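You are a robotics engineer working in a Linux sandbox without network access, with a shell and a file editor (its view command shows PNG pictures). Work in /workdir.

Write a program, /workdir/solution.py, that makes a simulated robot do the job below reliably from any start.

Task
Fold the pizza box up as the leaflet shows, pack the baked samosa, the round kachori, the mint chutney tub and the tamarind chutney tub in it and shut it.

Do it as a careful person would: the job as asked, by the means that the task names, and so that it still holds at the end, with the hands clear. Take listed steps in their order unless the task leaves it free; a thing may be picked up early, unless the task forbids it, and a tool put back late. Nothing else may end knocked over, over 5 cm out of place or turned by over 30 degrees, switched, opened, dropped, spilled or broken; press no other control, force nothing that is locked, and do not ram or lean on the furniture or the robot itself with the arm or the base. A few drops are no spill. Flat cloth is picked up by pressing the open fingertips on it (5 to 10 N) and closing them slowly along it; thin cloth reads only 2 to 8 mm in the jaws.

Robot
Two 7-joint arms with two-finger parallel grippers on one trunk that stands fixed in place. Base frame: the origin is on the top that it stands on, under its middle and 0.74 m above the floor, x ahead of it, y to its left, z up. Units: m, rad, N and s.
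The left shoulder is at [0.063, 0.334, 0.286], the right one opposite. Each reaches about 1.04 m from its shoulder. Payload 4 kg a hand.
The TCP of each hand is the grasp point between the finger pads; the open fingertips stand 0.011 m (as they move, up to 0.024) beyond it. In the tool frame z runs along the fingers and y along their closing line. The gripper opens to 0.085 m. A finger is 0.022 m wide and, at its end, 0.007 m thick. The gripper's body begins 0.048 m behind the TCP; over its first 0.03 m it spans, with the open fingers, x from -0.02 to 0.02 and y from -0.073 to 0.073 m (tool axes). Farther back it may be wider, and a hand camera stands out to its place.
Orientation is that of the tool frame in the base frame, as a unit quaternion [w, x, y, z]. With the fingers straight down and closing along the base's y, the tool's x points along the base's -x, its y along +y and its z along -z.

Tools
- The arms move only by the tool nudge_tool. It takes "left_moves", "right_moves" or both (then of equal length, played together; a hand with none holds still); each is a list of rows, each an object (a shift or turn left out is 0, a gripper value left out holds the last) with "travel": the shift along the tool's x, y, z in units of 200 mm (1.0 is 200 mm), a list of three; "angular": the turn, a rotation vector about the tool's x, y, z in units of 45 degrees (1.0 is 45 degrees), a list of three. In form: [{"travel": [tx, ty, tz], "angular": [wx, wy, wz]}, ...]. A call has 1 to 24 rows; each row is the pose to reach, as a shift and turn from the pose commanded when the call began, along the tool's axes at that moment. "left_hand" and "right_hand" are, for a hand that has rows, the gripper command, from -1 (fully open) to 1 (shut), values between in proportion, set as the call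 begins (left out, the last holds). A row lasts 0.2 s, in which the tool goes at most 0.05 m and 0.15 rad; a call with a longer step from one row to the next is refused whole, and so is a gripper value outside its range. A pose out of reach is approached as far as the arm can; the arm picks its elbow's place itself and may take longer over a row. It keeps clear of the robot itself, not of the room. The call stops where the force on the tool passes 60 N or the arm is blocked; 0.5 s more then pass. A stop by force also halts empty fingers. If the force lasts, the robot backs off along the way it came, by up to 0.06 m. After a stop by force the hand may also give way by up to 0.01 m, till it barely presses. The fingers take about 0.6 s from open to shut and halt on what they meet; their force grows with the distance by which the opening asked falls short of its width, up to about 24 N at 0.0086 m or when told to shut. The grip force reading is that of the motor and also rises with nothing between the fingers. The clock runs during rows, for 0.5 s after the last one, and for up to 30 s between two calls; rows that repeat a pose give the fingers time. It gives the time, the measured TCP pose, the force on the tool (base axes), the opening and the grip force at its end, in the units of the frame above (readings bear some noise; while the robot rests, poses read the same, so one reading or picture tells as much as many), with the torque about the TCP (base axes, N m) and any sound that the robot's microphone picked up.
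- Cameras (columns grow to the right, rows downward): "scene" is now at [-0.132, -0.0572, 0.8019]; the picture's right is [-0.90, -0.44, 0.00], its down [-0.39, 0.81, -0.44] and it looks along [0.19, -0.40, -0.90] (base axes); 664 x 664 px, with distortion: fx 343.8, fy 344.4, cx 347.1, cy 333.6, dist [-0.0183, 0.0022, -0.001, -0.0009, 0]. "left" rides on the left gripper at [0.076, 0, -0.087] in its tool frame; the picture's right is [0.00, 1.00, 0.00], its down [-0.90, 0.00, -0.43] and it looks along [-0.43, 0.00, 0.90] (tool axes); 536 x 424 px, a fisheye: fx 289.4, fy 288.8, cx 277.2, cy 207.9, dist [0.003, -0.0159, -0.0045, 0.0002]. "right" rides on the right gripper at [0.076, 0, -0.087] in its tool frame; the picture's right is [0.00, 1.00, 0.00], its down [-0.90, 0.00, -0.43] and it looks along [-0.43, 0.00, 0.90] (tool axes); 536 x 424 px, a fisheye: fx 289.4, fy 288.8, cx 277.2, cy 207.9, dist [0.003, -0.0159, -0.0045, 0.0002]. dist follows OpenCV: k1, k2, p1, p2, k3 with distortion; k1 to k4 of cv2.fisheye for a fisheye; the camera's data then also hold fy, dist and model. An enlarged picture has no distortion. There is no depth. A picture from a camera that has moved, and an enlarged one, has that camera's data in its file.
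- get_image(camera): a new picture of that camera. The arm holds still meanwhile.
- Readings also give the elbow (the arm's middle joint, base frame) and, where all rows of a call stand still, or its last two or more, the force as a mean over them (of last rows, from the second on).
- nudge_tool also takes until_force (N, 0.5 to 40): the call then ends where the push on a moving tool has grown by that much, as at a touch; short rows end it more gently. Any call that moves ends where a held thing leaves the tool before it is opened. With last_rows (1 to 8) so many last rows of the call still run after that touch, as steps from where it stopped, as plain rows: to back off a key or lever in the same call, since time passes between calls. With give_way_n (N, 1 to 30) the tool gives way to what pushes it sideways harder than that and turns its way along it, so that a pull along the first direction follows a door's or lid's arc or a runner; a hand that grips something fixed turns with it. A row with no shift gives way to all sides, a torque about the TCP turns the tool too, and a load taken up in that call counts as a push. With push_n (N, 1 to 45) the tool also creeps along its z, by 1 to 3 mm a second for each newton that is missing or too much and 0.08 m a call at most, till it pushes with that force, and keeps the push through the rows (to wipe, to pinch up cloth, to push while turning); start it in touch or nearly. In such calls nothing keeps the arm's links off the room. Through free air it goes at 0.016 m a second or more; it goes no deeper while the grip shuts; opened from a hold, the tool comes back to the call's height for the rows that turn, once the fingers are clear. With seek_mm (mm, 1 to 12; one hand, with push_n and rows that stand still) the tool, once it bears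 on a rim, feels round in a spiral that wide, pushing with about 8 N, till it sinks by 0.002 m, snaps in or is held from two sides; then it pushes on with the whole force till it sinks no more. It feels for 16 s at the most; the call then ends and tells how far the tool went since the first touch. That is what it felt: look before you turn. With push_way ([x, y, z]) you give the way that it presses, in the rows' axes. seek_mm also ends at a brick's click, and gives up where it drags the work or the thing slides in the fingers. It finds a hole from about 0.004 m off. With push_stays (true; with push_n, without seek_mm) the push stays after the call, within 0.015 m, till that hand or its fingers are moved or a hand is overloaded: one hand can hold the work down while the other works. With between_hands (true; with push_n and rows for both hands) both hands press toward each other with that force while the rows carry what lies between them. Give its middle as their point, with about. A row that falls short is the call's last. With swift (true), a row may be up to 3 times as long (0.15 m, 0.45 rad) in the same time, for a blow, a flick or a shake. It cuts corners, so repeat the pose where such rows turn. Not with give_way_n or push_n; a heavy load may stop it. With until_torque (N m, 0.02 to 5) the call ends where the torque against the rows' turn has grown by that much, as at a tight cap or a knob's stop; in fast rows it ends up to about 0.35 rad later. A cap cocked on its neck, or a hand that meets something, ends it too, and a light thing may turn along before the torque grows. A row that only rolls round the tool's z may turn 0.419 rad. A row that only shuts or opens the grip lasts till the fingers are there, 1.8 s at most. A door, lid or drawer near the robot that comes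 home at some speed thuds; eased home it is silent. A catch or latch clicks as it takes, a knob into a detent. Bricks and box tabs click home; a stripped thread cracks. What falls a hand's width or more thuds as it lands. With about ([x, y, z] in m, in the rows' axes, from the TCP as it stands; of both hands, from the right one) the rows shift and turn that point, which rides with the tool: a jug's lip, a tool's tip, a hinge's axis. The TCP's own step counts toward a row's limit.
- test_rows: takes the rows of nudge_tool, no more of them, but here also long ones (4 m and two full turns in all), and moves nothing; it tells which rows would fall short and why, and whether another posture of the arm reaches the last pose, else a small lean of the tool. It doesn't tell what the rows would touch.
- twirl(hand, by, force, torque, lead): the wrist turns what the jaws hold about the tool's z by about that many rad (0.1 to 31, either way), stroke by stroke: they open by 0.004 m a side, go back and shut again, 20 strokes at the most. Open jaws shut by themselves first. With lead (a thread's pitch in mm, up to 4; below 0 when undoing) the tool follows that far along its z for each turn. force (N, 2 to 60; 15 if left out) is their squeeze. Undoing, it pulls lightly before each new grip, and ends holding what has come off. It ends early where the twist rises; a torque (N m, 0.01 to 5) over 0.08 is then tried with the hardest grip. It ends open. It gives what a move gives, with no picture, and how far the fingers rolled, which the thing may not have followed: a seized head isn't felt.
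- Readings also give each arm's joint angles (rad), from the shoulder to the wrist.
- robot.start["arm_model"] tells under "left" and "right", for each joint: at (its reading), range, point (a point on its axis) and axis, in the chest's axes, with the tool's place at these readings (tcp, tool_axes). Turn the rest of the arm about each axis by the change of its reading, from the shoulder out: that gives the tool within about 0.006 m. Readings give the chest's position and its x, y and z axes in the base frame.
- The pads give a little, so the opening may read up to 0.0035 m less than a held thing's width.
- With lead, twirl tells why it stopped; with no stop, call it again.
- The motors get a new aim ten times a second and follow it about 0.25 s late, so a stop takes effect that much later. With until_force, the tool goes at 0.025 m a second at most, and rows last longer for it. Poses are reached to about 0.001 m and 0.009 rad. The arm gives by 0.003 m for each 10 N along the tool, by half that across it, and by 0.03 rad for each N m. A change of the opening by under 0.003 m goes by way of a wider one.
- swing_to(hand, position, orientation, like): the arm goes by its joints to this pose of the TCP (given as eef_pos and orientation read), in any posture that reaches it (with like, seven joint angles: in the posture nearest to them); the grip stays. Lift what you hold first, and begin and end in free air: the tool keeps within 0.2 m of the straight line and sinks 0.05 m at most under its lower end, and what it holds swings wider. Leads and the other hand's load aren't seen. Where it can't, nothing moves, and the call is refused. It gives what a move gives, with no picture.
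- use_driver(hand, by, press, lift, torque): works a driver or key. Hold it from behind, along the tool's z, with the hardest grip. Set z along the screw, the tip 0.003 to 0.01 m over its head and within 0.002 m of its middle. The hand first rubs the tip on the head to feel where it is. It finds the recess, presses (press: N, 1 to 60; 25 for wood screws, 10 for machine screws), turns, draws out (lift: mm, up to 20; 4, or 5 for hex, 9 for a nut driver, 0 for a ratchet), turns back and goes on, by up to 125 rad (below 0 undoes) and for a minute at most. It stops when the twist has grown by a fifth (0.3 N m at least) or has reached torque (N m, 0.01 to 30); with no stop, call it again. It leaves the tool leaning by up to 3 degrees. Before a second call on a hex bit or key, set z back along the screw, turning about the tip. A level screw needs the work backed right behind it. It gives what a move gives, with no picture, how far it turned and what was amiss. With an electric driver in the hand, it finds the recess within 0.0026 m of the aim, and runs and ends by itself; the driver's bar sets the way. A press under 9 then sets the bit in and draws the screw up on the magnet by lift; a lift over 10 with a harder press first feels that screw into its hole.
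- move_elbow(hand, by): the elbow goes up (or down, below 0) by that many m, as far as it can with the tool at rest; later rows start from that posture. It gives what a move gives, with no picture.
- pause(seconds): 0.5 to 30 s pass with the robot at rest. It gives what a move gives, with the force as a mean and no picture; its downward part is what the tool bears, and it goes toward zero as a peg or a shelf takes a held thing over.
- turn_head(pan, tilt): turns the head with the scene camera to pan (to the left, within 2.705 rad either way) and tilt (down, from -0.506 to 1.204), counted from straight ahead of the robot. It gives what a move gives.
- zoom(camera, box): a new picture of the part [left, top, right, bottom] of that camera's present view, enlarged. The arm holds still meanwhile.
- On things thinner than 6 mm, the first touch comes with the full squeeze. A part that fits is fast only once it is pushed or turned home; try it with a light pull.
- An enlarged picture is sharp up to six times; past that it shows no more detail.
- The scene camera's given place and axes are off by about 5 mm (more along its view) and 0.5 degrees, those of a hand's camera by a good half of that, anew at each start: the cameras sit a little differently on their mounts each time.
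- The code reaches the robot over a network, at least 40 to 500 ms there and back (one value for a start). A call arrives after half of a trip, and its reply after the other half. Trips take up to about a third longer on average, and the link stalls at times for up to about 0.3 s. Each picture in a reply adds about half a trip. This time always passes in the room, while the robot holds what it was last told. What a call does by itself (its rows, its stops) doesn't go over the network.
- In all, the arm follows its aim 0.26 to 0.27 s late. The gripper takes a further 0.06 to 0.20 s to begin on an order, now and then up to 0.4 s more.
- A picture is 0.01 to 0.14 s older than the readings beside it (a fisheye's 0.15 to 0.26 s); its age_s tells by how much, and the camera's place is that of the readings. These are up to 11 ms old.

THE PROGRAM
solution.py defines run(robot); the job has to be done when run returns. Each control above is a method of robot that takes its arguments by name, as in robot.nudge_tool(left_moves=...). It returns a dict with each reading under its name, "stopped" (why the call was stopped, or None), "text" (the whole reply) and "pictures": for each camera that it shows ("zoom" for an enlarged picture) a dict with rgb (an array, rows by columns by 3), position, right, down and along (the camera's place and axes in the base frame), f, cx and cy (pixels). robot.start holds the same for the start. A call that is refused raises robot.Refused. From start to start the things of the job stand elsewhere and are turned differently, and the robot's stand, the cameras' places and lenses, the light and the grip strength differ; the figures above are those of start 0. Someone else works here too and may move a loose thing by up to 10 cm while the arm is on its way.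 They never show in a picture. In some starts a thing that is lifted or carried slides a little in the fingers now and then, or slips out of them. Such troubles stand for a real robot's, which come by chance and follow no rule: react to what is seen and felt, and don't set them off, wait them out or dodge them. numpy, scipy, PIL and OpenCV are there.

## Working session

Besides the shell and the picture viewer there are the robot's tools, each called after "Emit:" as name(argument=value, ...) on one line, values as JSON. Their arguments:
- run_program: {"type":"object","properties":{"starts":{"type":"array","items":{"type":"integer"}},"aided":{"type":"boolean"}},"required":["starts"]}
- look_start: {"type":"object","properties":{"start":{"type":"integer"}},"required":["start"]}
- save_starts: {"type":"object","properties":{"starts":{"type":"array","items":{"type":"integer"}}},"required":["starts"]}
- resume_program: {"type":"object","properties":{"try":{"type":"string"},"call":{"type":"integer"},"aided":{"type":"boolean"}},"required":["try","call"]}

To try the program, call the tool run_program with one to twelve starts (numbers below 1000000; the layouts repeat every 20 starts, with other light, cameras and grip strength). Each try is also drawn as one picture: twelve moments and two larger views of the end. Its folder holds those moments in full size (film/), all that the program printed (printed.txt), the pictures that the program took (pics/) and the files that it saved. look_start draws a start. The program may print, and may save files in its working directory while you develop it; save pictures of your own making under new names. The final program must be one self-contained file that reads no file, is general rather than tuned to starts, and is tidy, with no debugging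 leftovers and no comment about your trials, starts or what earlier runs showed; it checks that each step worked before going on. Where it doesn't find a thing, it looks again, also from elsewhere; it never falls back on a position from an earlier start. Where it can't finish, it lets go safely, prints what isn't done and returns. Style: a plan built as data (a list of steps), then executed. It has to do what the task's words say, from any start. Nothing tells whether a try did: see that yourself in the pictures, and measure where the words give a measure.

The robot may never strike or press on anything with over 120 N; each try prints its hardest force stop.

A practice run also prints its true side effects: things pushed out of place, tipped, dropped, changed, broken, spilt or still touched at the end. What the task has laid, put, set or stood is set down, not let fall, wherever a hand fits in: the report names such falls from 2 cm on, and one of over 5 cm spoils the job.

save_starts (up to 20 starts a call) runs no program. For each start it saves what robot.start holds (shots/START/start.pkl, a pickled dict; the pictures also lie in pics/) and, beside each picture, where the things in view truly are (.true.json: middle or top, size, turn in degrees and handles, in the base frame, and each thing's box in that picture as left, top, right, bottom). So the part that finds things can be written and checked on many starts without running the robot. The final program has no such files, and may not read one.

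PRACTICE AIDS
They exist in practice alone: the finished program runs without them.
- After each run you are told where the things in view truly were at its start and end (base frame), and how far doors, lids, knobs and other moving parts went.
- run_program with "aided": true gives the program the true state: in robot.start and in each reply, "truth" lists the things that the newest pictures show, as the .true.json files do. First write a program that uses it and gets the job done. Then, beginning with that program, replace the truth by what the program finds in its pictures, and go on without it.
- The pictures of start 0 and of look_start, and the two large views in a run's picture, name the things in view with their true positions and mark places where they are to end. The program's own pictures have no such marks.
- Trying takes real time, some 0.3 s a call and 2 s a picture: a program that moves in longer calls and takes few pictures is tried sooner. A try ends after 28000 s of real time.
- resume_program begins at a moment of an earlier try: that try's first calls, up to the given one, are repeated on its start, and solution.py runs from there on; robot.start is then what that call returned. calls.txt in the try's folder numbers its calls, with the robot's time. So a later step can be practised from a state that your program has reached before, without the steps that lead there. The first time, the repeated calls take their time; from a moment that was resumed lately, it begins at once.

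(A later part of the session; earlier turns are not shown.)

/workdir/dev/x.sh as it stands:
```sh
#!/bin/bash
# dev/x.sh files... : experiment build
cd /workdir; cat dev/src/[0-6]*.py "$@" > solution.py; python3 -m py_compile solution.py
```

View /workdir/my/a.png

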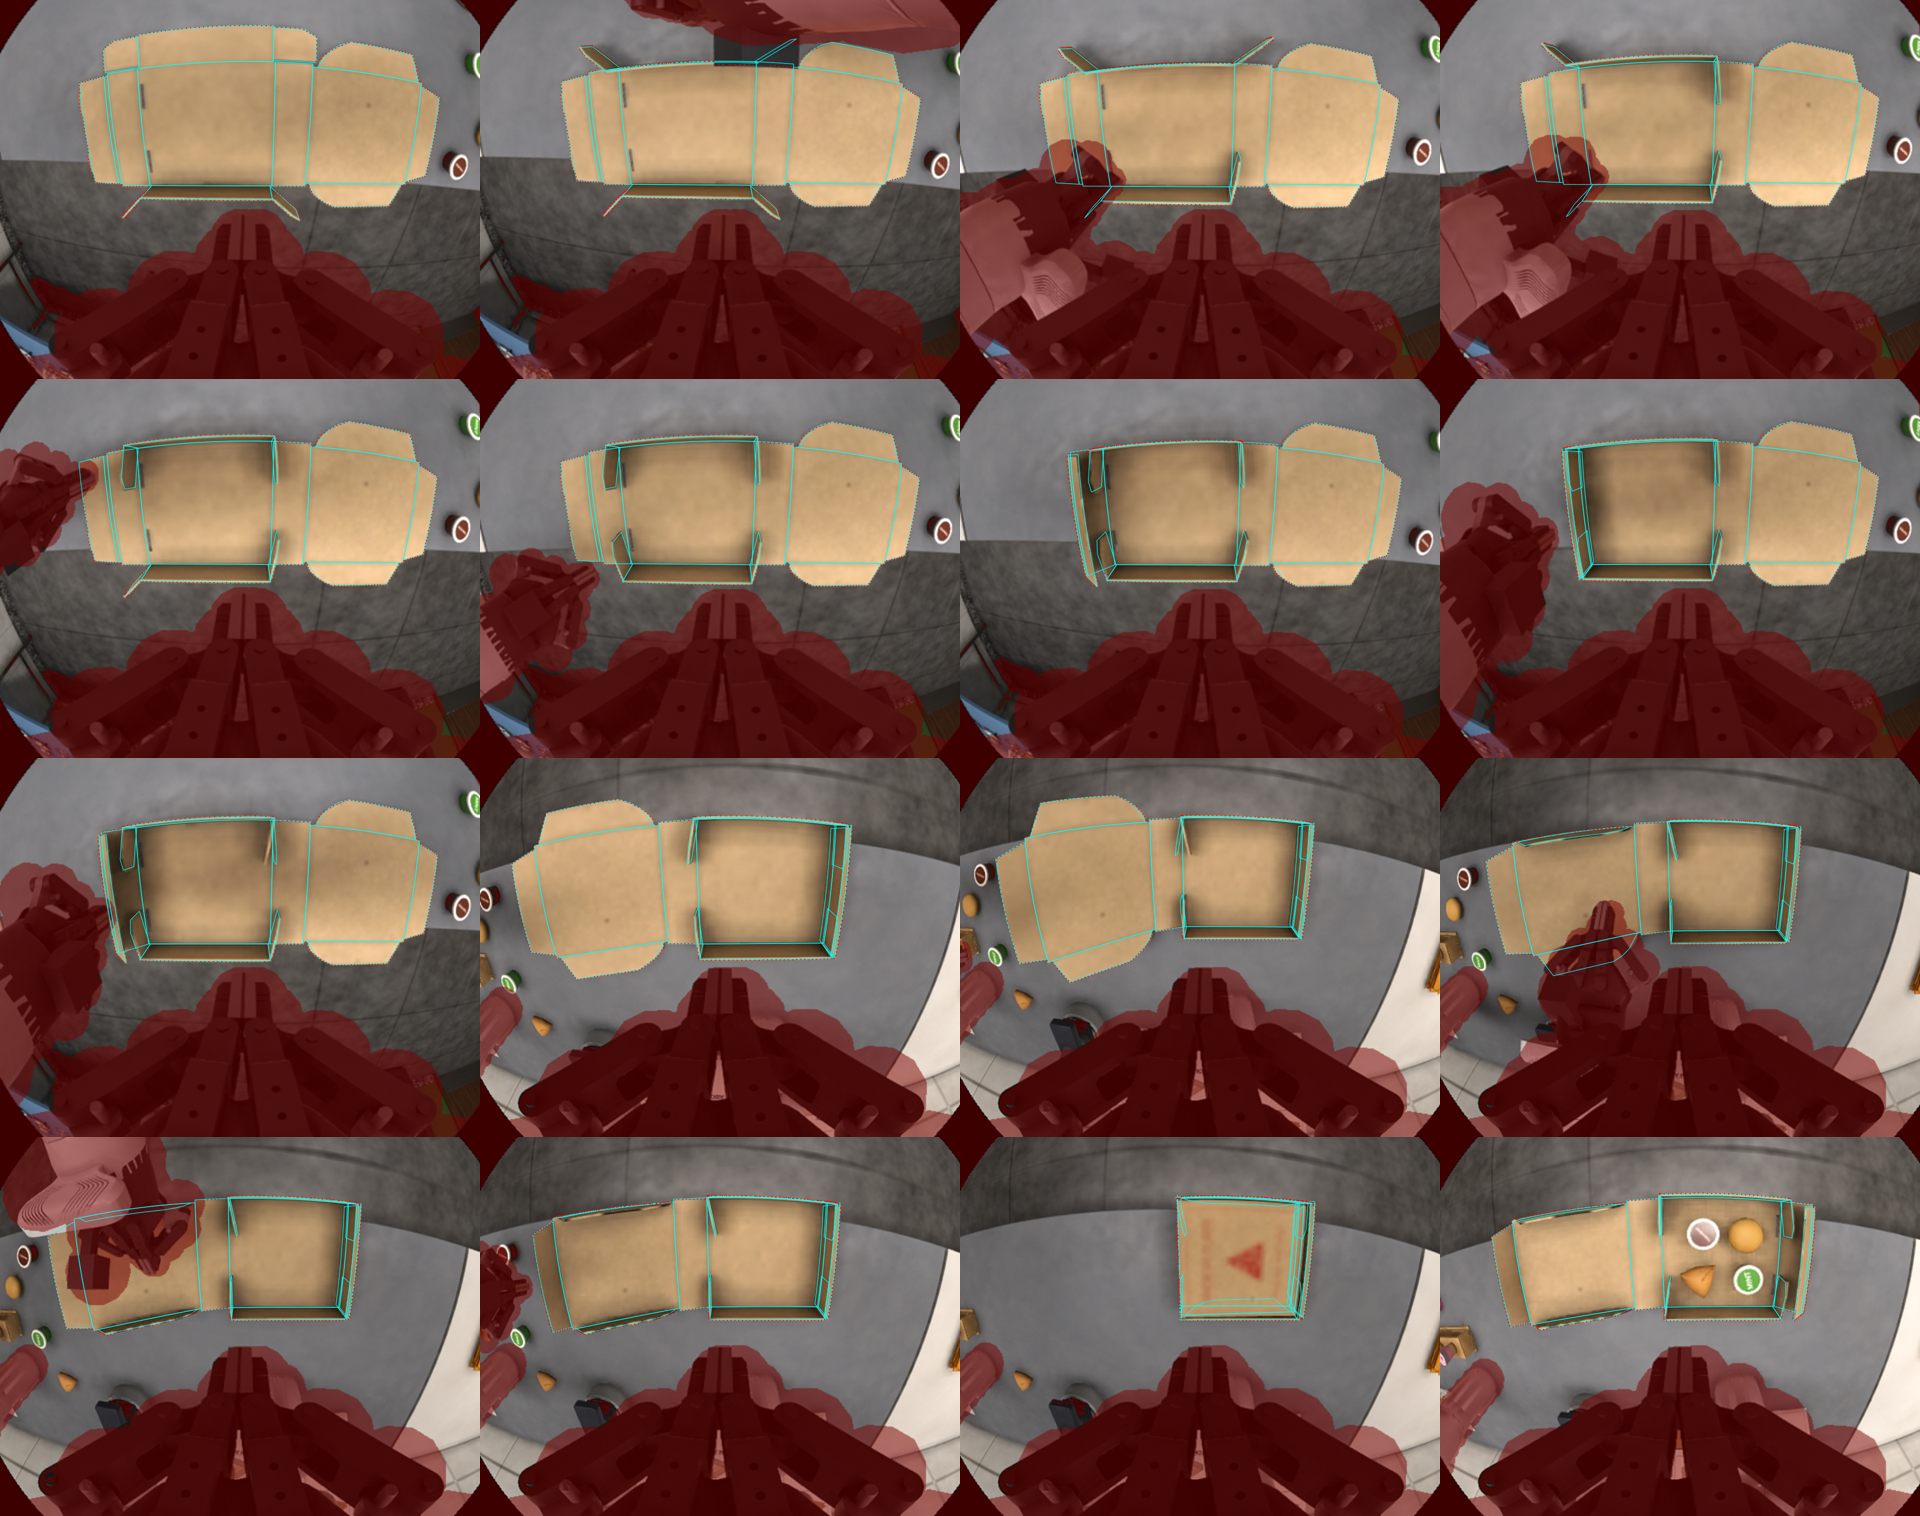

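```bash
cd /workdir && ls src dev && wc -l src/*.py && cat dev/x.sh && cat src/00*.py src/10*.py
```

```text
dev:
aid.py
cam.py
cma.py
e1.py
e10.py
e11.py
e12.py
e13.py
e2.py
e3.py
e4.py
e5.py
e6.py
e7.py
e8.py
e9.py
fake.py
kin0.py
lay.py
mk_scenes.py
mont.py
old_job.py
ov.py
per.py
shots.py
sim.py
src
src_036
src_039
t1.py
t10.py
t11.py
t12.py
t13.py
t14.py
t15.py
t16.py
t17.py
t18.py
t19.py
t2.py
t20.py
t21.py
t22.py
t23.py
t24.py
t3.py
t4.py
t5.py
t6.py
t7.py
t8.py
t9.py
truescene.py
x.sh
xlib.pyls: cannot access 'src': No such file or directory
```

```bash
cd /workdir && cat src/20*.py src/30*.py
```

```text
cat: 'src/20*.py': No such file or directory
cat: 'src/30*.py': No such file or directory
```

```bash
cd /workdir && ls dev/src && wc -l dev/src/*.py && cat dev/x.sh && cat dev/src/00*.py dev/src/10*.py
```

```text
00_head.py
10_arm.py
20_box.py
30_photo.py
40_scene.py
50_plan.py
60_folds.py
  109 dev/src/00_head.py
  192 dev/src/10_arm.py
   86 dev/src/20_box.py
  223 dev/src/30_photo.py
  168 dev/src/40_scene.py
  149 dev/src/50_plan.py
  449 dev/src/60_folds.py
 1376 total
#!/bin/bash
# dev/x.sh files... : experiment build
cd /workdir; cat dev/src/[0-6]*.py "$@" > solution.py; python3 -m py_compile solution.py
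"""Fold a flat pizza box as its leaflet shows, pack four snacks in it and shut it.

Lengths are in metres, forces in newtons, and angles in degrees unless a name says otherwise.
"""
import functools
import itertools
from collections import namedtuple

import cv2
import numpy as np
from numpy.linalg import inv, norm
from scipy import ndimage
from scipy.spatial.transform import Rotation

HANDS = ("left", "right")
OTHER = {"left": "right", "right": "left"}


class Failed(Exception):
    """A step could not be done."""


# ---------------------------------------------------------------- poses

def frame(rotation=np.eye(3), origin=(0, 0, 0)):
    pose = np.eye(4)
    pose[:3, :3], pose[:3, 3] = rotation, origin
    return pose


def shift(x=0.0, y=0.0, z=0.0):
    return frame(origin=(x, y, z))


def sin(angle):
    return np.sin(np.radians(angle))


def cos(angle):
    return np.cos(np.radians(angle))


def rx(a):
    return frame([[1, 0, 0], [0, cos(a), -sin(a)], [0, sin(a), cos(a)]])


def ry(a):
    return frame([[cos(a), 0, sin(a)], [0, 1, 0], [-sin(a), 0, cos(a)]])


def rz(a):
    return frame([[cos(a), -sin(a), 0], [sin(a), cos(a), 0], [0, 0, 1]])


def turn_of(vector):
    return Rotation.from_rotvec(vector).as_matrix()


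def vector_of(rotation):
    return Rotation.from_matrix(rotation).as_rotvec()


def place(pose, points):
    return np.asarray(points, float) @ pose[:3, :3].T + pose[:3, 3]


def heading(pose):
    return np.degrees(np.arctan2(pose[1, 0], pose[0, 0]))


def wrap(angle):
    return (angle + 180) % 360 - 180


def unit(vectors):
    return vectors / np.maximum(norm(vectors, axis=-1, keepdims=True), 1e-9)


DOWN = frame(np.diag([-1.0, 1.0, -1.0]))


def lean_and_yaw(pose):
    """Split a tool's orientation into its lean off the vertical (a rotation vector) and its yaw."""
    along = pose[:3, 2]
    lean = unit(np.cross([0, 0, -1.0], along)) * np.arccos(np.clip(-along[2], -1, 1))
    return lean, heading(turn_of(-lean) @ pose[:3, :3] @ DOWN[:3, :3])


def line(start, goal, stride=0.046, turns=0):
    """Poses from start (left out) to goal, a row apart; turns adds whole turns of yaw."""
    (lean0, yaw0), (lean1, yaw1) = lean_and_yaw(start), lean_and_yaw(goal)
    spin = wrap(yaw1 - yaw0) + 360 * turns
    travel = goal[:3, 3] - start[:3, 3]
    count = int(np.ceil(max(norm(travel) / stride, (norm(lean1 - lean0) + abs(np.radians(spin))) / 0.14, 0.5)))
    return [frame(turn_of(lean0 + s * (lean1 - lean0)), start[:3, 3] + s * travel) @ rz(yaw0 + s * spin) @ DOWN
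            for s in np.arange(1, count + 1) / count]


def through(start, poses, stride=0.046):
    rows = [start]
    for pose in poses:
        rows += line(rows[-1], pose, stride)
    return rows[1:]


def raised(pose, by):
    return shift(z=by) @ pose


# ---------------------------------------------------------------- the arms

OPEN = 0.085                     # widest opening of the jaws
PAD_HALF, PAD_THICK = 0.011, 0.0075
STIFFNESS = 1900.0               # N/m with which a fingertip resists being pushed off its aim
TRUNK = np.array([(-0.03 - 0.07 * z, 0, z, 0.055) for z in np.arange(0.03, 0.9, 0.05)])


def tip_length(width):
    """How far the fingertips stand beyond the TCP at this opening."""
    return np.sqrt(0.059 ** 2 - (width / 2 - 0.005) ** 2) - 0.0348


def hand_balls(width):
    """The hand as balls (x, y, z, radius) in the tool frame. The first four are the pads."""
    tip, half = tip_length(width), width / 2
    pairs = [(0, half + 0.004, tip - 0.011, 0.010), (0, half + 0.007, tip - 0.028, 0.012),
             (0, half + 0.008, tip - 0.050, 0.017), (0, half + 0.026, tip - 0.052, 0.015),
             (0, 0.045 + half / 2.6, tip - 0.076, 0.016), (0, 0.020, -0.068, 0.023),
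             (0, 0.050, -0.085, 0.018), (0.045, 0.025, -0.165, 0.030)]
    singles = [(0, 0, -0.100, 0.040), (0.076, 0, -0.095, 0.021), (0.050, 0, -0.115, 0.020),
               (0, 0, -0.135, 0.041), (0, 0, -0.175, 0.043), (0, 0, -0.22, 0.045), (0, 0, -0.265, 0.050)]
    return np.array([(x, s * y, z, r) for x, y, z, r in pairs for s in (1, -1)] + singles)


def hand_at(poses, width):
    """The middles of the hand's balls at these poses (..., 4, 4), as (..., b, 3)."""
    return hand_balls(width)[:, :3] @ poses[..., :3, :3].swapaxes(-1, -2) + poses[..., None, :3, 3]


def tips(poses):
    return poses[..., :3, 3] + tip_length(0) * poses[..., :3, 2]


def gaps(balls, others):
    """Least gap between every set of balls (n, a, 4) and every other one (m, b, 4), as (n, m)."""
    a, b = balls.reshape(-1, 4).astype(np.float32), others.reshape(-1, 4).astype(np.float32)
    square = (a[:, :3] ** 2).sum(1)[:, None] + (b[:, :3] ** 2).sum(1) - 2 * a[:, :3] @ b[:, :3].T
    gap = np.sqrt(np.maximum(square, 0)) - a[:, 3:] - b[:, 3]
    return gap.reshape(len(balls), -1, len(b)).min(1).reshape(len(balls), len(others), -1).min(2)


class Arm:
    """Kinematics and bulk of one arm. All methods work on whole arrays of postures or poses."""

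    def __init__(self, model, chest):
        self.at, self.limits = np.array(model["at"]), np.array(model["range"])
        self.points = place(chest, model["point"])
        self.axes = unit(np.array(model["axis"]) @ chest[:3, :3].T)
        self.tool = chest @ frame(np.array(model["tool_axes"]).T, model["tcp"])
        self.shoulder = np.r_[self.points[0, :2], self.points[1, 2]]
        self.upper, self.fore = norm(self.points[3] - self.points[1]), norm(self.points[5] - self.points[3])
        self.hand = norm(self.tool[:3, 3] - self.points[5])
        self.wrist_axis = unit(np.cross(self.points[5] - self.points[3], self.tool[:3, 2])) @ self.tool[:3, :3]
        self.stub = np.array([np.r_[self.shoulder - (0, 0, drop), radius]
                              for drop, radius in [(0, 0.062)] + [(drop, 0.052) for drop in np.arange(0.05, 0.3, 0.04)]])

    def forward(self, joints):
        """Tool poses, joint points and joint axes for postures (n, 7)."""
        pose = np.tile(np.eye(4), (len(joints), 1, 1))
        points, axes = np.empty((2, len(joints), 7, 3))
        for i, (point, axis) in enumerate(zip(self.points, self.axes)):
            points[:, i], axes[:, i] = pose[:, :3, :3] @ point + pose[:, :3, 3], pose[:, :3, :3] @ axis
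            cross, angle = np.cross(np.eye(3), axis), (joints[:, i] - self.at[i])[:, None, None]
            step = np.tile(np.eye(4), (len(joints), 1, 1))
            step[:, :3, :3] += np.sin(angle) * cross + (1 - np.cos(angle)) * cross @ cross
            step[:, :3, 3] = point - step[:, :3, :3] @ point
            pose = pose @ step
        return pose @ self.tool, points, axes

    def follow(self, joints, paths):
        """Predict the least joint motion along paths (n, k, 4, 4): postures, elbows and the misses."""
        joints = np.tile(joints, (len(paths), 1))
        postures, elbows, misses = [], [], []
        for goal in paths.swapaxes(0, 1):
            for last in (False, False, False, True):
                pose, points, axes = self.forward(joints)
                error = np.c_[goal[:, :3, 3] - pose[:, :3, 3],
                              np.cross(pose[:, :3, :3], goal[:, :3, :3], axis=1).sum(2) / 2]
                if not last:
                    columns = np.concatenate([np.cross(axes, pose[:, None, :3, 3] - points), axes], 2)
                    gain = np.linalg.solve(columns.swapaxes(1, 2) @ columns + 1e-4 * np.eye(6), error[..., None])
                    joints = np.clip(joints + np.clip((columns @ gain)[..., 0], -0.25, 0.25), *self.limits.T)
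            postures.append(joints)
            elbows.append(points[:, 3])
            misses.append(norm(error * (1, 1, 1, 0.2, 0.2, 0.2), axis=1))
        return np.stack(postures, 1), np.stack(elbows, 1), np.stack(misses, 1)

    def elbow_up(self, poses):
        """The highest elbow for each tool pose of paths (..., k, 4, 4), and how much reach is to spare there."""
        reach = poses[..., :3, 3] - self.hand * poses[..., :3, 2] - self.shoulder
        length, along = norm(reach, axis=-1, keepdims=True), unit(reach)
        foot = np.clip((length ** 2 + self.upper ** 2 - self.fore ** 2) / (2 * length), -self.upper, self.upper)
        elbow = foot * along + np.sqrt(self.upper ** 2 - foot ** 2) * unit((0, 0, 1) - along * along[..., 2:])
        nearest = np.sqrt(self.upper ** 2 + self.fore ** 2 + 2 * self.upper * self.fore * np.cos(self.limits[3, 1]))
        bend = np.arccos(np.clip((unit(reach - elbow) * poses[..., :3, 2]).sum(-1), -1, 1))
        wrist_axis = (np.cross(reach - elbow, poses[..., :3, 2])[..., None] * poses[..., :3, :3]).sum(-2)
        roll = np.arctan2(np.cross(wrist_axis, self.wrist_axis)[..., 2], wrist_axis @ self.wrist_axis)
        roll = np.unwrap((self.at[6] + roll * (self.axes[6] @ self.tool[:3, 2]) + np.pi) % (2 * np.pi) - np.pi)
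        spare = np.minimum.reduce([length[..., 0] - nearest, self.upper + self.fore - 0.01 - length[..., 0],
                                   0.1 * (self.limits[5, 1] - bend), 0.1 * (bend - 0.2), norm(reach[..., :2], axis=-1) - 0.15,
                                   0.06 * (self.limits[6, 1] - 0.13 - np.abs(roll))])
        return self.shoulder + elbow, spare

    def balls(self, poses, elbows, width):
        """The hand, forearm and upper arm as balls (..., b, 4)."""
        wrists = poses[..., :3, 3] - self.hand * poses[..., :3, 2]
        centres = [hand_at(poses, width)]
        for start, end, count in ((wrists, elbows, 6), (elbows, self.shoulder, 7)):
            centres.append(start[..., None, :] + (np.arange(count) / count)[:, None] * (end - start)[..., None, :])
        centres = np.concatenate(centres, -2)
        radii = np.r_[hand_balls(width)[:, 3], 0.055, 0.048, 0.045, 0.045, 0.048, 0.055, 0.062, 0.055, [0.05] * 5]
        return np.concatenate([centres, np.broadcast_to(radii[:, None], centres.shape[:-1] + (1,))], -1)


def rows_from(start, poses):
    return [dict(travel=(step[:3, 3] / 0.2).tolist(), angular=(vector_of(step[:3, :3]) / (np.pi / 4)).tolist())
            for step in inv(start) @ np.array(poses)]


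class Rig:
    """The robot behind poses in the base frame. It keeps track of where each hand was told to be."""

    def __init__(self, robot):
        self.robot, self.reading = robot, robot.start
        chest = frame(np.array(robot.start["chest axes"]).T, robot.start["chest position"])
        self.arms = {hand: Arm(robot.start["arm_model"][hand], chest) for hand in HANDS}
        self.aim = {hand: self.pose(hand) for hand in HANDS}
        self.width = {hand: OPEN for hand in HANDS}
        self.heard, self.laden = "", False

    def pose(self, hand):
        w, x, y, z = self.reading[hand + "_orientation"]
        return frame(Rotation.from_quat([x, y, z, w]).as_matrix(), self.reading[hand + "_eef_pos"])

    def force(self, hand):
        return np.array(self.reading[hand + "_ft_force"])

    def opening(self, hand):
        return self.reading[hand + "_grip_width"]

    def joints(self, hand):
        return np.array(self.reading[hand + "_joint angles"])

    def balls(self, hand):
        elbow = self.arms[hand].forward(self.joints(hand)[None])[1][0, 3]
        return self.arms[hand].balls(self.pose(hand), elbow, self.width[hand])

    def call(self, tool, **arguments):
        self.reading = getattr(self.robot, tool)(**arguments)
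        self.heard += "".join(text for text in self.reading["text"].splitlines() if "click" in text)
        return self.reading["stopped"]

    def move(self, hand, poses, width=None, stride=0.046, **options):
        """Go through the poses; returns why the hand stopped early, or None."""
        rows = through(self.aim[hand], poses, stride)
        if width is not None:
            self.width[hand] = width
            options[hand + "_hand"] = float(np.clip(1 - 2 * width / OPEN, -1, 1))
        for part in np.array_split(np.array(rows), (len(rows) + 23) // 24):
            options[hand + "_moves"] = rows_from(self.aim[hand], part)
            stopped = self.call("nudge_tool", **options) or ("out of reach" if "out of reach" in self.reading["text"] else None)
            options.pop(hand + "_hand", None)
            if not stopped:
                self.aim[hand] = part[-1]
            elif "row's line" in stopped:
                fine = np.array(through(self.aim[hand], part, 0.0002))
                self.aim[hand] = fine[np.argmin(norm(fine[:, :3, 3] - self.pose(hand)[:3, 3], axis=1))]
                return stopped
            else:
                slack = HANDS if "its limit" in stopped or "blocked" in stopped else [hand]
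                self.aim.update({either: self.pose(either) for either in slack})
                return stopped
        return None

    def go(self, hand, poses, width=None, stride=0.046):
        """A move that has to arrive. Card that springs out of the jaws on the way is no reason to stop."""
        stopped = self.move(hand, poses, width, stride)
        if stopped and "left the tool" in stopped and not self.laden:
            stopped = self.move(hand, poses[-1:], width, stride)
        if stopped:
            raise Failed(f"the {hand} hand did not arrive: {stopped}")

    def touch(self, hand, goal, force):
        """Feel towards the goal; tells whether something was met."""
        stopped = self.move(hand, [goal], stride=0.005, until_force=force)
        if stopped and "as was asked" not in stopped:
            raise Failed(f"the {hand} hand did not arrive: {stopped}")
        return bool(stopped)

    def picture(self, camera):
        return self.robot.get_image(camera=camera)["pictures"][camera]
```

```bash
cd /workdir && cat dev/src/20*.py dev/src/30*.py
```

```text
# ---------------------------------------------------------------- the box
# The box's frame lies on the counter under the floor's middle, with y towards the lid. A panel's
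# frame lies in the middle of its crease, with x out to its free edge and z out of its inner face.

CARD = 0.003
Panel = namedtuple("Panel", "parent crease outline")


def mirrored(*corners):
    return np.array(list(corners) + [(x, -y) for x, y in reversed(corners)])


def make_panels():
    ear = np.array([(0, -0.023), (0.058, -0.023), (0.058, 0.012), (0.042, 0.023), (0, 0.023)])
    wing = np.array([(0, -0.084), (0.0424, -0.068), (0.0424, 0.037), (0.036, 0.053), (0.026, 0.067), (0, 0.085)])
    panels = {
        "floor": Panel(None, shift(z=CARD / 2), mirrored((-0.0915, 0.0965), (0.0915, 0.0965))),
        "front wall": Panel("floor", shift(y=-0.0965) @ rz(-90), mirrored((0, 0.0915), (0.051, 0.0915))),
        "wall top": Panel("front wall", shift(0.051), mirrored((0, 0.088), (0.0067, 0.088))),
        "inner wall": Panel("wall top", shift(0.0067), mirrored((0, 0.088), (0.0485, 0.0855))),
        "back wall": Panel("floor", shift(y=0.0965) @ rz(90), mirrored((0, 0.0915), (0.0512, 0.0915))),
        "lid": Panel("back wall", shift(0.0512), mirrored((0, 0.087), (0.1826, 0.087))),
        "flap": Panel("lid", shift(0.1826), mirrored((0, 0.0826), (0.043, 0.0706))),
    }
    for name, s in (("right", 1), ("left", -1)):
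        side = name + " side"
        panels[side] = Panel("floor", shift(s * 0.0915) @ rz(90 - s * 90), mirrored((0, 0.0935), (0.050, 0.0935)))
        for end, e in (("front", -s), ("back", s)):
            panels[f"{name} {end} ear"] = Panel(side, shift(0.025, e * 0.0935) @ rz(e * 90), ear * (1, -e))
        panels[name + " wing"] = Panel("lid", shift(0.0913, -s * 0.087) @ rz(-s * 90), wing * (1, -s))
    return panels


PANELS = make_panels()
FRONT_STRIP = ("front wall", "wall top", "inner wall")
LID_STRIP = ("back wall", "lid", "flap", "left wing", "right wing")


def length_of(name):
    return PANELS[name].outline[:, 0].max()


def spread_over(outline, spacing):
    (x0, y0), (x1, y1) = outline.min(0), outline.max(0)
    return np.array([(x, y, 0) for x in np.linspace(x0, x1, int((x1 - x0) / spacing) + 2)
                     for y in np.linspace(y0, y1, int((y1 - y0) / spacing) + 2)])


BULK = [spread_over(panel.outline, 0.04) for panel in PANELS.values()]


class Box:
    """Where the box lies and how far each panel is folded."""

    def __init__(self, pose, angles=()):
        self.pose, self.angles = pose, {**dict.fromkeys(PANELS, 0.0), **dict(angles)}

    def folded(self, angles):
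        return Box(self.pose, {**self.angles, **angles})

    def moved(self, motion):
        return Box(motion @ self.pose, self.angles)

    def panels(self):
        poses = {None: self.pose}
        for name, panel in PANELS.items():
            poses[name] = poses[panel.parent] @ panel.crease @ ry(-self.angles[name])
        return {name: poses[name] for name in PANELS}

    def crease(self, name):
        """The panel's frame as it would be if it were not folded."""
        return self.panels()[name] @ ry(self.angles[name])

    def points(self):
        return np.concatenate([place(pose, bulk) for pose, bulk in zip(self.panels().values(), BULK)])

    def distance(self, points, skip=()):
        nearest = np.full(points.shape[:-1], np.inf)
        for name, pose in self.panels().items():
            if name not in skip:
                local, outline = place(inv(pose), points), PANELS[name].outline
                beyond = local[..., :2] - np.clip(local[..., :2], outline.min(0), outline.max(0))
                nearest = np.minimum(nearest, np.sqrt((beyond ** 2).sum(-1) + local[..., 2] ** 2) - CARD / 2)
        return nearest


# ---------------------------------------------------------------- pictures

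def circle(count):
    angles = np.linspace(0, 360, count, endpoint=False)
    return np.c_[cos(angles), sin(angles)]


def nudged(values):
    """The pose that six small numbers stand for: a shift and a rotation vector."""
    return frame(turn_of(values[3:]), values[:3])


def paint(mask, polygons):
    for corners in polygons:
        cv2.fillPoly(mask, [np.round(np.clip(corners, -2000, 2000) * 8).astype(np.int32)], 1, shift=3)
    return mask


class Photo:
    """A picture with its geometry. Its colours are told by how they differ from the counter's grey."""

    def __init__(self, picture, camera, robot, fix):
        self.camera, self.fix, self.rgb = camera, fix, picture["rgb"].astype(np.float32) + 4
        self.mount = frame(np.array([picture[axis] for axis in ("right", "down", "along")]).T, picture["position"])
        self.focal, self.centre = np.array([picture["f"], picture["fy"]]), np.array([picture["cx"], picture["cy"]])
        self.bend, self.fisheye = picture["dist"], picture["model"] == "fisheye"
        self.open = ~self.cover(robot + (0, 0, 0, 0.005))

    def project(self, points, fix=None):
        seen, k = place(inv(self.mount @ nudged(self.fix if fix is None else fix)), points), self.bend
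        if self.fisheye:
            angle = np.arctan2(norm(seen[..., :2], axis=-1), seen[..., 2])
            scale = angle * np.polyval(np.r_[k[::-1], 1], np.minimum(angle, 1.3) ** 2)
            return self.centre + self.focal * unit(seen[..., :2]) * scale[..., None]
        flat = seen[..., :2] / np.maximum(seen[..., 2:], 1e-3)
        square = np.minimum((flat ** 2).sum(-1, keepdims=True), 3)
        slant = np.array([k[3], k[2]])
        scale = np.polyval([k[4], k[1], k[0], 1], square) + 2 * np.clip(flat @ slant, -0.01, 0.01)[..., None]
        return self.centre + self.focal * (flat * scale + slant * square)

    def cover(self, balls):
        """The pixels that these balls cover."""
        rays = balls[:, :3] - self.mount[:3, 3]
        ratio = balls[:, 3] / norm(rays, axis=1)
        ahead = (ratio < 0.8) & (unit(rays) @ self.mount[:3, 2] > 0.2)
        rays, spread = unit(rays[ahead]), np.tan(np.arcsin(ratio[ahead]))
        across = unit(np.cross(rays, self.mount[:3, 1]))
        rims = rays[:, None] + spread[:, None, None] * circle(14) @ np.stack([across, np.cross(rays, across)], 1)
        return paint(np.zeros(self.rgb.shape[:2], np.uint8), self.project(self.mount[:3, 3] + rims)) > 0

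    def sample(self, layer, pixels):
        """The layer's values at these pixels; 0 outside the picture."""
        spots = np.clip(pixels, -9, 9999).astype(np.float32).reshape(-1, 2)
        rows = np.resize(spots, (len(spots) // 1024 + 1, 1024, 2))
        values = cv2.remap(np.float32(layer), rows, None, cv2.INTER_LINEAR)
        return values.reshape((-1,) + layer.shape[2:])[:len(spots)].reshape(pixels.shape[:-1] + layer.shape[2:])

    def at(self, points, *layers):
        pixels = self.project(points)
        return [self.sample(getattr(self, layer), pixels) for layer in layers]

    def develop(self, grey):
        """Work out the colour layers, given the counter's colour in this camera."""
        self.chroma = (self.rgb / grey) @ np.float32([1, 0, -1])
        red, green, blue = np.log(cv2.GaussianBlur(self.rgb, (0, 0), 0.8) / np.float32(grey)).transpose(2, 0, 1)
        self.warmth, self.green, self.light = red - blue, green - (red + blue) / 2, (red + green + blue) / 3
        self.open &= self.light > -1.5
        neutral = self.open & (np.abs(self.green) < 0.07) & (self.warmth > -0.07)
        self.counter = neutral & (self.warmth < 0.045) & (np.abs(self.light + 0.15) < 0.5)
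        self.dull = neutral & (self.warmth < 0.22) & (self.light < 0.25)
        self.plain = self.open & (self.warmth < 0.22)
        self.card = self.open & ~self.plain & (self.warmth < 1.0) & (np.abs(self.green - 0.15 * self.warmth) < 0.08)
        self.pastry = self.open & (self.warmth > 0.66) & (np.abs(self.green - 0.2 * self.warmth) < 0.11)
        self.evidence = self.card.astype(np.int8) - self.plain
        return self


# ---------------------------------------------------------------- fitting the box to pictures

def rim_of(outline, spacing):
    """Points round an outline (x, y, 0), and the direction of the outline at each."""
    points, tangents = [], []
    for start, end in zip(outline, np.roll(outline, -1, 0)):
        count = int(np.ceil(norm(end - start) / spacing))
        points += [np.r_[start + (end - start) * i / count, 0] for i in range(count)]
        tangents += [np.r_[unit(end - start), 0]] * count
    return np.array(points), np.array(tangents)


DOUBT = 60                       # pixels by which an unlikely outcome has to fit better to be believed
BORDERS = [rim_of(panel.outline, 0.03)[0] for panel in PANELS.values()]
RIMS = [rim_of(panel.outline, 0.006) for panel in PANELS.values()]
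RIM_PANEL = np.concatenate([[i] * len(points) for i, (points, _) in enumerate(RIMS)])
RIM_POINT, RIM_TANGENT = map(np.concatenate, zip(*RIMS))


def on_panels(box, panels, points):
    poses = np.array(list(box.panels().values()))[panels]
    return np.einsum("nij,...nj->...ni", poses[:, :3, :3], points) + poses[:, :3, 3]


def silhouette(photo, box, faces=(0,)):
    corners = [place(pose, border + (0, 0, z)) for pose, border in zip(box.panels().values(), BORDERS) for z in faces]
    polygons = np.split(photo.project(np.concatenate(corners)), np.cumsum([len(c) for c in corners])[:-1])
    return paint(np.zeros(photo.rgb.shape[:2], np.uint8), polygons)


def overlap(photos, box):
    """Pixels of card less pixels of background that the box would cover."""
    return sum(int((silhouette(photo, box) * photo.evidence).sum()) for photo in photos)


def find_edges(photo, box, reach):
    """Match the box's outline with edges within reach pixels of it.

    Returns the matched points (panel, place on it), their pixels and normals, and how many were sought.
    """
    sides = RIM_POINT + RIM_TANGENT * 0.002 + np.array([[(0, 0, -CARD / 2)], [(0, 0, CARD / 2)]])
    faces = photo.project(on_panels(box, RIM_PANEL, sides))
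    along = unit(photo.project(on_panels(box, RIM_PANEL, sides[0] + RIM_TANGENT * 0.001)) - faces[0])
    normals = np.r_[along[:, ::-1] * (1, -1), along[:, ::-1] * (-1, 1)]
    index = np.tile(np.arange(len(along)), 2)
    face = np.argmax((faces[:, index] * normals).sum(-1), axis=0)
    pixels, covered = faces[face, index], silhouette(photo, box, (-CARD / 2, CARD / 2))
    outer = np.flatnonzero((photo.sample(covered, pixels + normals * np.array([[[2.0]], [[5.0]]])).max(0) < 0.3)
                           & (photo.sample(photo.open, pixels + normals * np.array([[[-3.0]], [[4.0]]])).min(0) > 0.9))
    steps = np.arange(-reach - 1, reach + 1.1, 0.5)
    lines = pixels[outer, None] + normals[outer, None] * steps[:, None]
    out = normals[outer, None]
    drop = photo.sample(photo.chroma, lines - out) - photo.sample(photo.chroma, lines + out)
    valid = (photo.sample(photo.card, lines - 2 * out) > 0.5) & (photo.sample(photo.plain, lines + 3 * out) > 0.5)
    best = np.argmax(np.where(valid, drop, 0)[:, 2:-2], axis=1) + 2
    rows = np.arange(len(outer))
    near = np.maximum(drop[rows[:, None], best[:, None] + np.arange(-2, 3)], 1e-6) ** 2
    offset = steps[best] + near @ np.arange(-1, 1.1, 0.5) / near.sum(1)
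    good = valid[rows, best] & (drop[rows, best] > 0.04)
    hits = outer[good]
    return (RIM_PANEL[index[hits]], sides[face[hits], index[hits]],
            pixels[hits] + normals[hits] * offset[good, None], normals[hits], len(outer))


def refine(photos, box, loose, calibrate=False):
    """Fit the box's place and the loose creases (name: doubt in degrees) to its outline in the photos.

    With calibrate, the cameras' mounts are fitted as well.
    """
    fixes = {photo.camera: photo.fix for photo in photos} if calibrate else {}
    doubts = np.r_[0.05, 0.05, 20, list(loose.values()), ([0.003] * 3 + [0.005] * 3) * len(fixes)]

    def unpack(values):
        values = values * doubts
        angles = {name: box.angles[name] + change for name, change in zip(loose, values[3:])}
        mounts = dict(zip(fixes, values[3 + len(loose):].reshape(-1, 6)))
        return Box(box.pose @ shift(*values[:2]) @ rz(values[2]), {**box.angles, **angles}), mounts

    def misfit(values, matches):
        trial, mounts = unpack(values)
        misses = [((photo.project(on_panels(trial, panels, points), mounts.get(photo.camera)) - pixels) * normals).sum(1)
                  for photo, (panels, points, pixels, normals, _) in zip(photos, matches)]
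        return np.concatenate(misses)

    values = np.zeros(len(doubts))
    for reach, slack in ((10, 3), (6, 1.5), (3, 0.7)):
        matches = [find_edges(photo, unpack(values)[0], reach) for photo in photos]
        for _ in range(3):
            misses = misfit(values, matches)
            slopes = np.array([misfit(values + step, matches) - misses for step in 1e-3 * np.eye(len(values))]) / 1e-3
            weighted = slopes / (1 + (misses / slack) ** 2)
            values = values - np.linalg.solve(weighted @ slopes.T + np.eye(len(values)), weighted @ misses + values)
        for camera, mount in unpack(values)[1].items():
            fixes[camera][:] = mount
    return unpack(values)[0]


def agreement(photos, box, reach=3):
    """The share of the box's outline that the photos show where it should be."""
    matches = [find_edges(photo, box, reach) for photo in photos]
    return sum(len(match[0]) for match in matches) / max(sum(match[-1] for match in matches), 1)


def slide_to_fit(photos, box, stride, creases=()):
    """Shift, turn and fold the box, in ever smaller strides, to where it covers the most card."""
    best = overlap(photos, box)
    while stride > 0.003:
        trials = []
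        for s in (stride, -stride):
            swivel = shift(y=0.08) @ rz(300 * s) @ shift(y=-0.08)
            trials += [Box(box.pose @ move, box.angles) for move in (shift(x=s), shift(y=s), swivel)]
            trials += [box.folded({name: max(0, box.angles[name] + 500 * s)}) for name in creases]
        scores = [overlap(photos, trial) for trial in trials]
        if max(scores) > best:
            best, box = max(scores), trials[np.argmax(scores)]
        else:
            stride /= 2
    return box


def fit_box(photos, box, outcomes=({},)):
    """The box as the photos show it, and which of the outcomes (the first is the likeliest) it is nearest to."""
    def swinging(state):
        return ["back wall", "lid"] if 3 < state.angles["back wall"] + state.angles["lid"] < 170 else []

    states = [box.folded(outcome) for outcome in outcomes]
    likeliest = max(states, key=lambda state: overlap(photos, state))
    stride = 0.012 if agreement(photos, likeliest, 6) > 0.6 else 0.048
    placed = slide_to_fit(photos, likeliest, stride, swinging(likeliest))
    fits = []
    for index, outcome in enumerate(outcomes):
        state = placed.folded(outcome)
        state = slide_to_fit(photos, state, 0.012, swinging(state))
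        loose = {name: 6 if name in outcome or name in LID_STRIP else 3
                 for name, angle in state.angles.items() if angle not in (0, 90)}
        fits.append(refine(photos, state, loose))
    index = np.argmax([overlap(photos, fit) + DOUBT * (index == 0) for index, fit in enumerate(fits)])
    return fits[index], index


def has_moved(photo, box):
    """Whether the photo shows background where the box should be."""
    inside = ndimage.binary_erosion(silhouette(photo, box), iterations=14, border_value=1) & photo.open
    return (inside & photo.plain).sum() > 300 + 0.01 * inside.sum()
```

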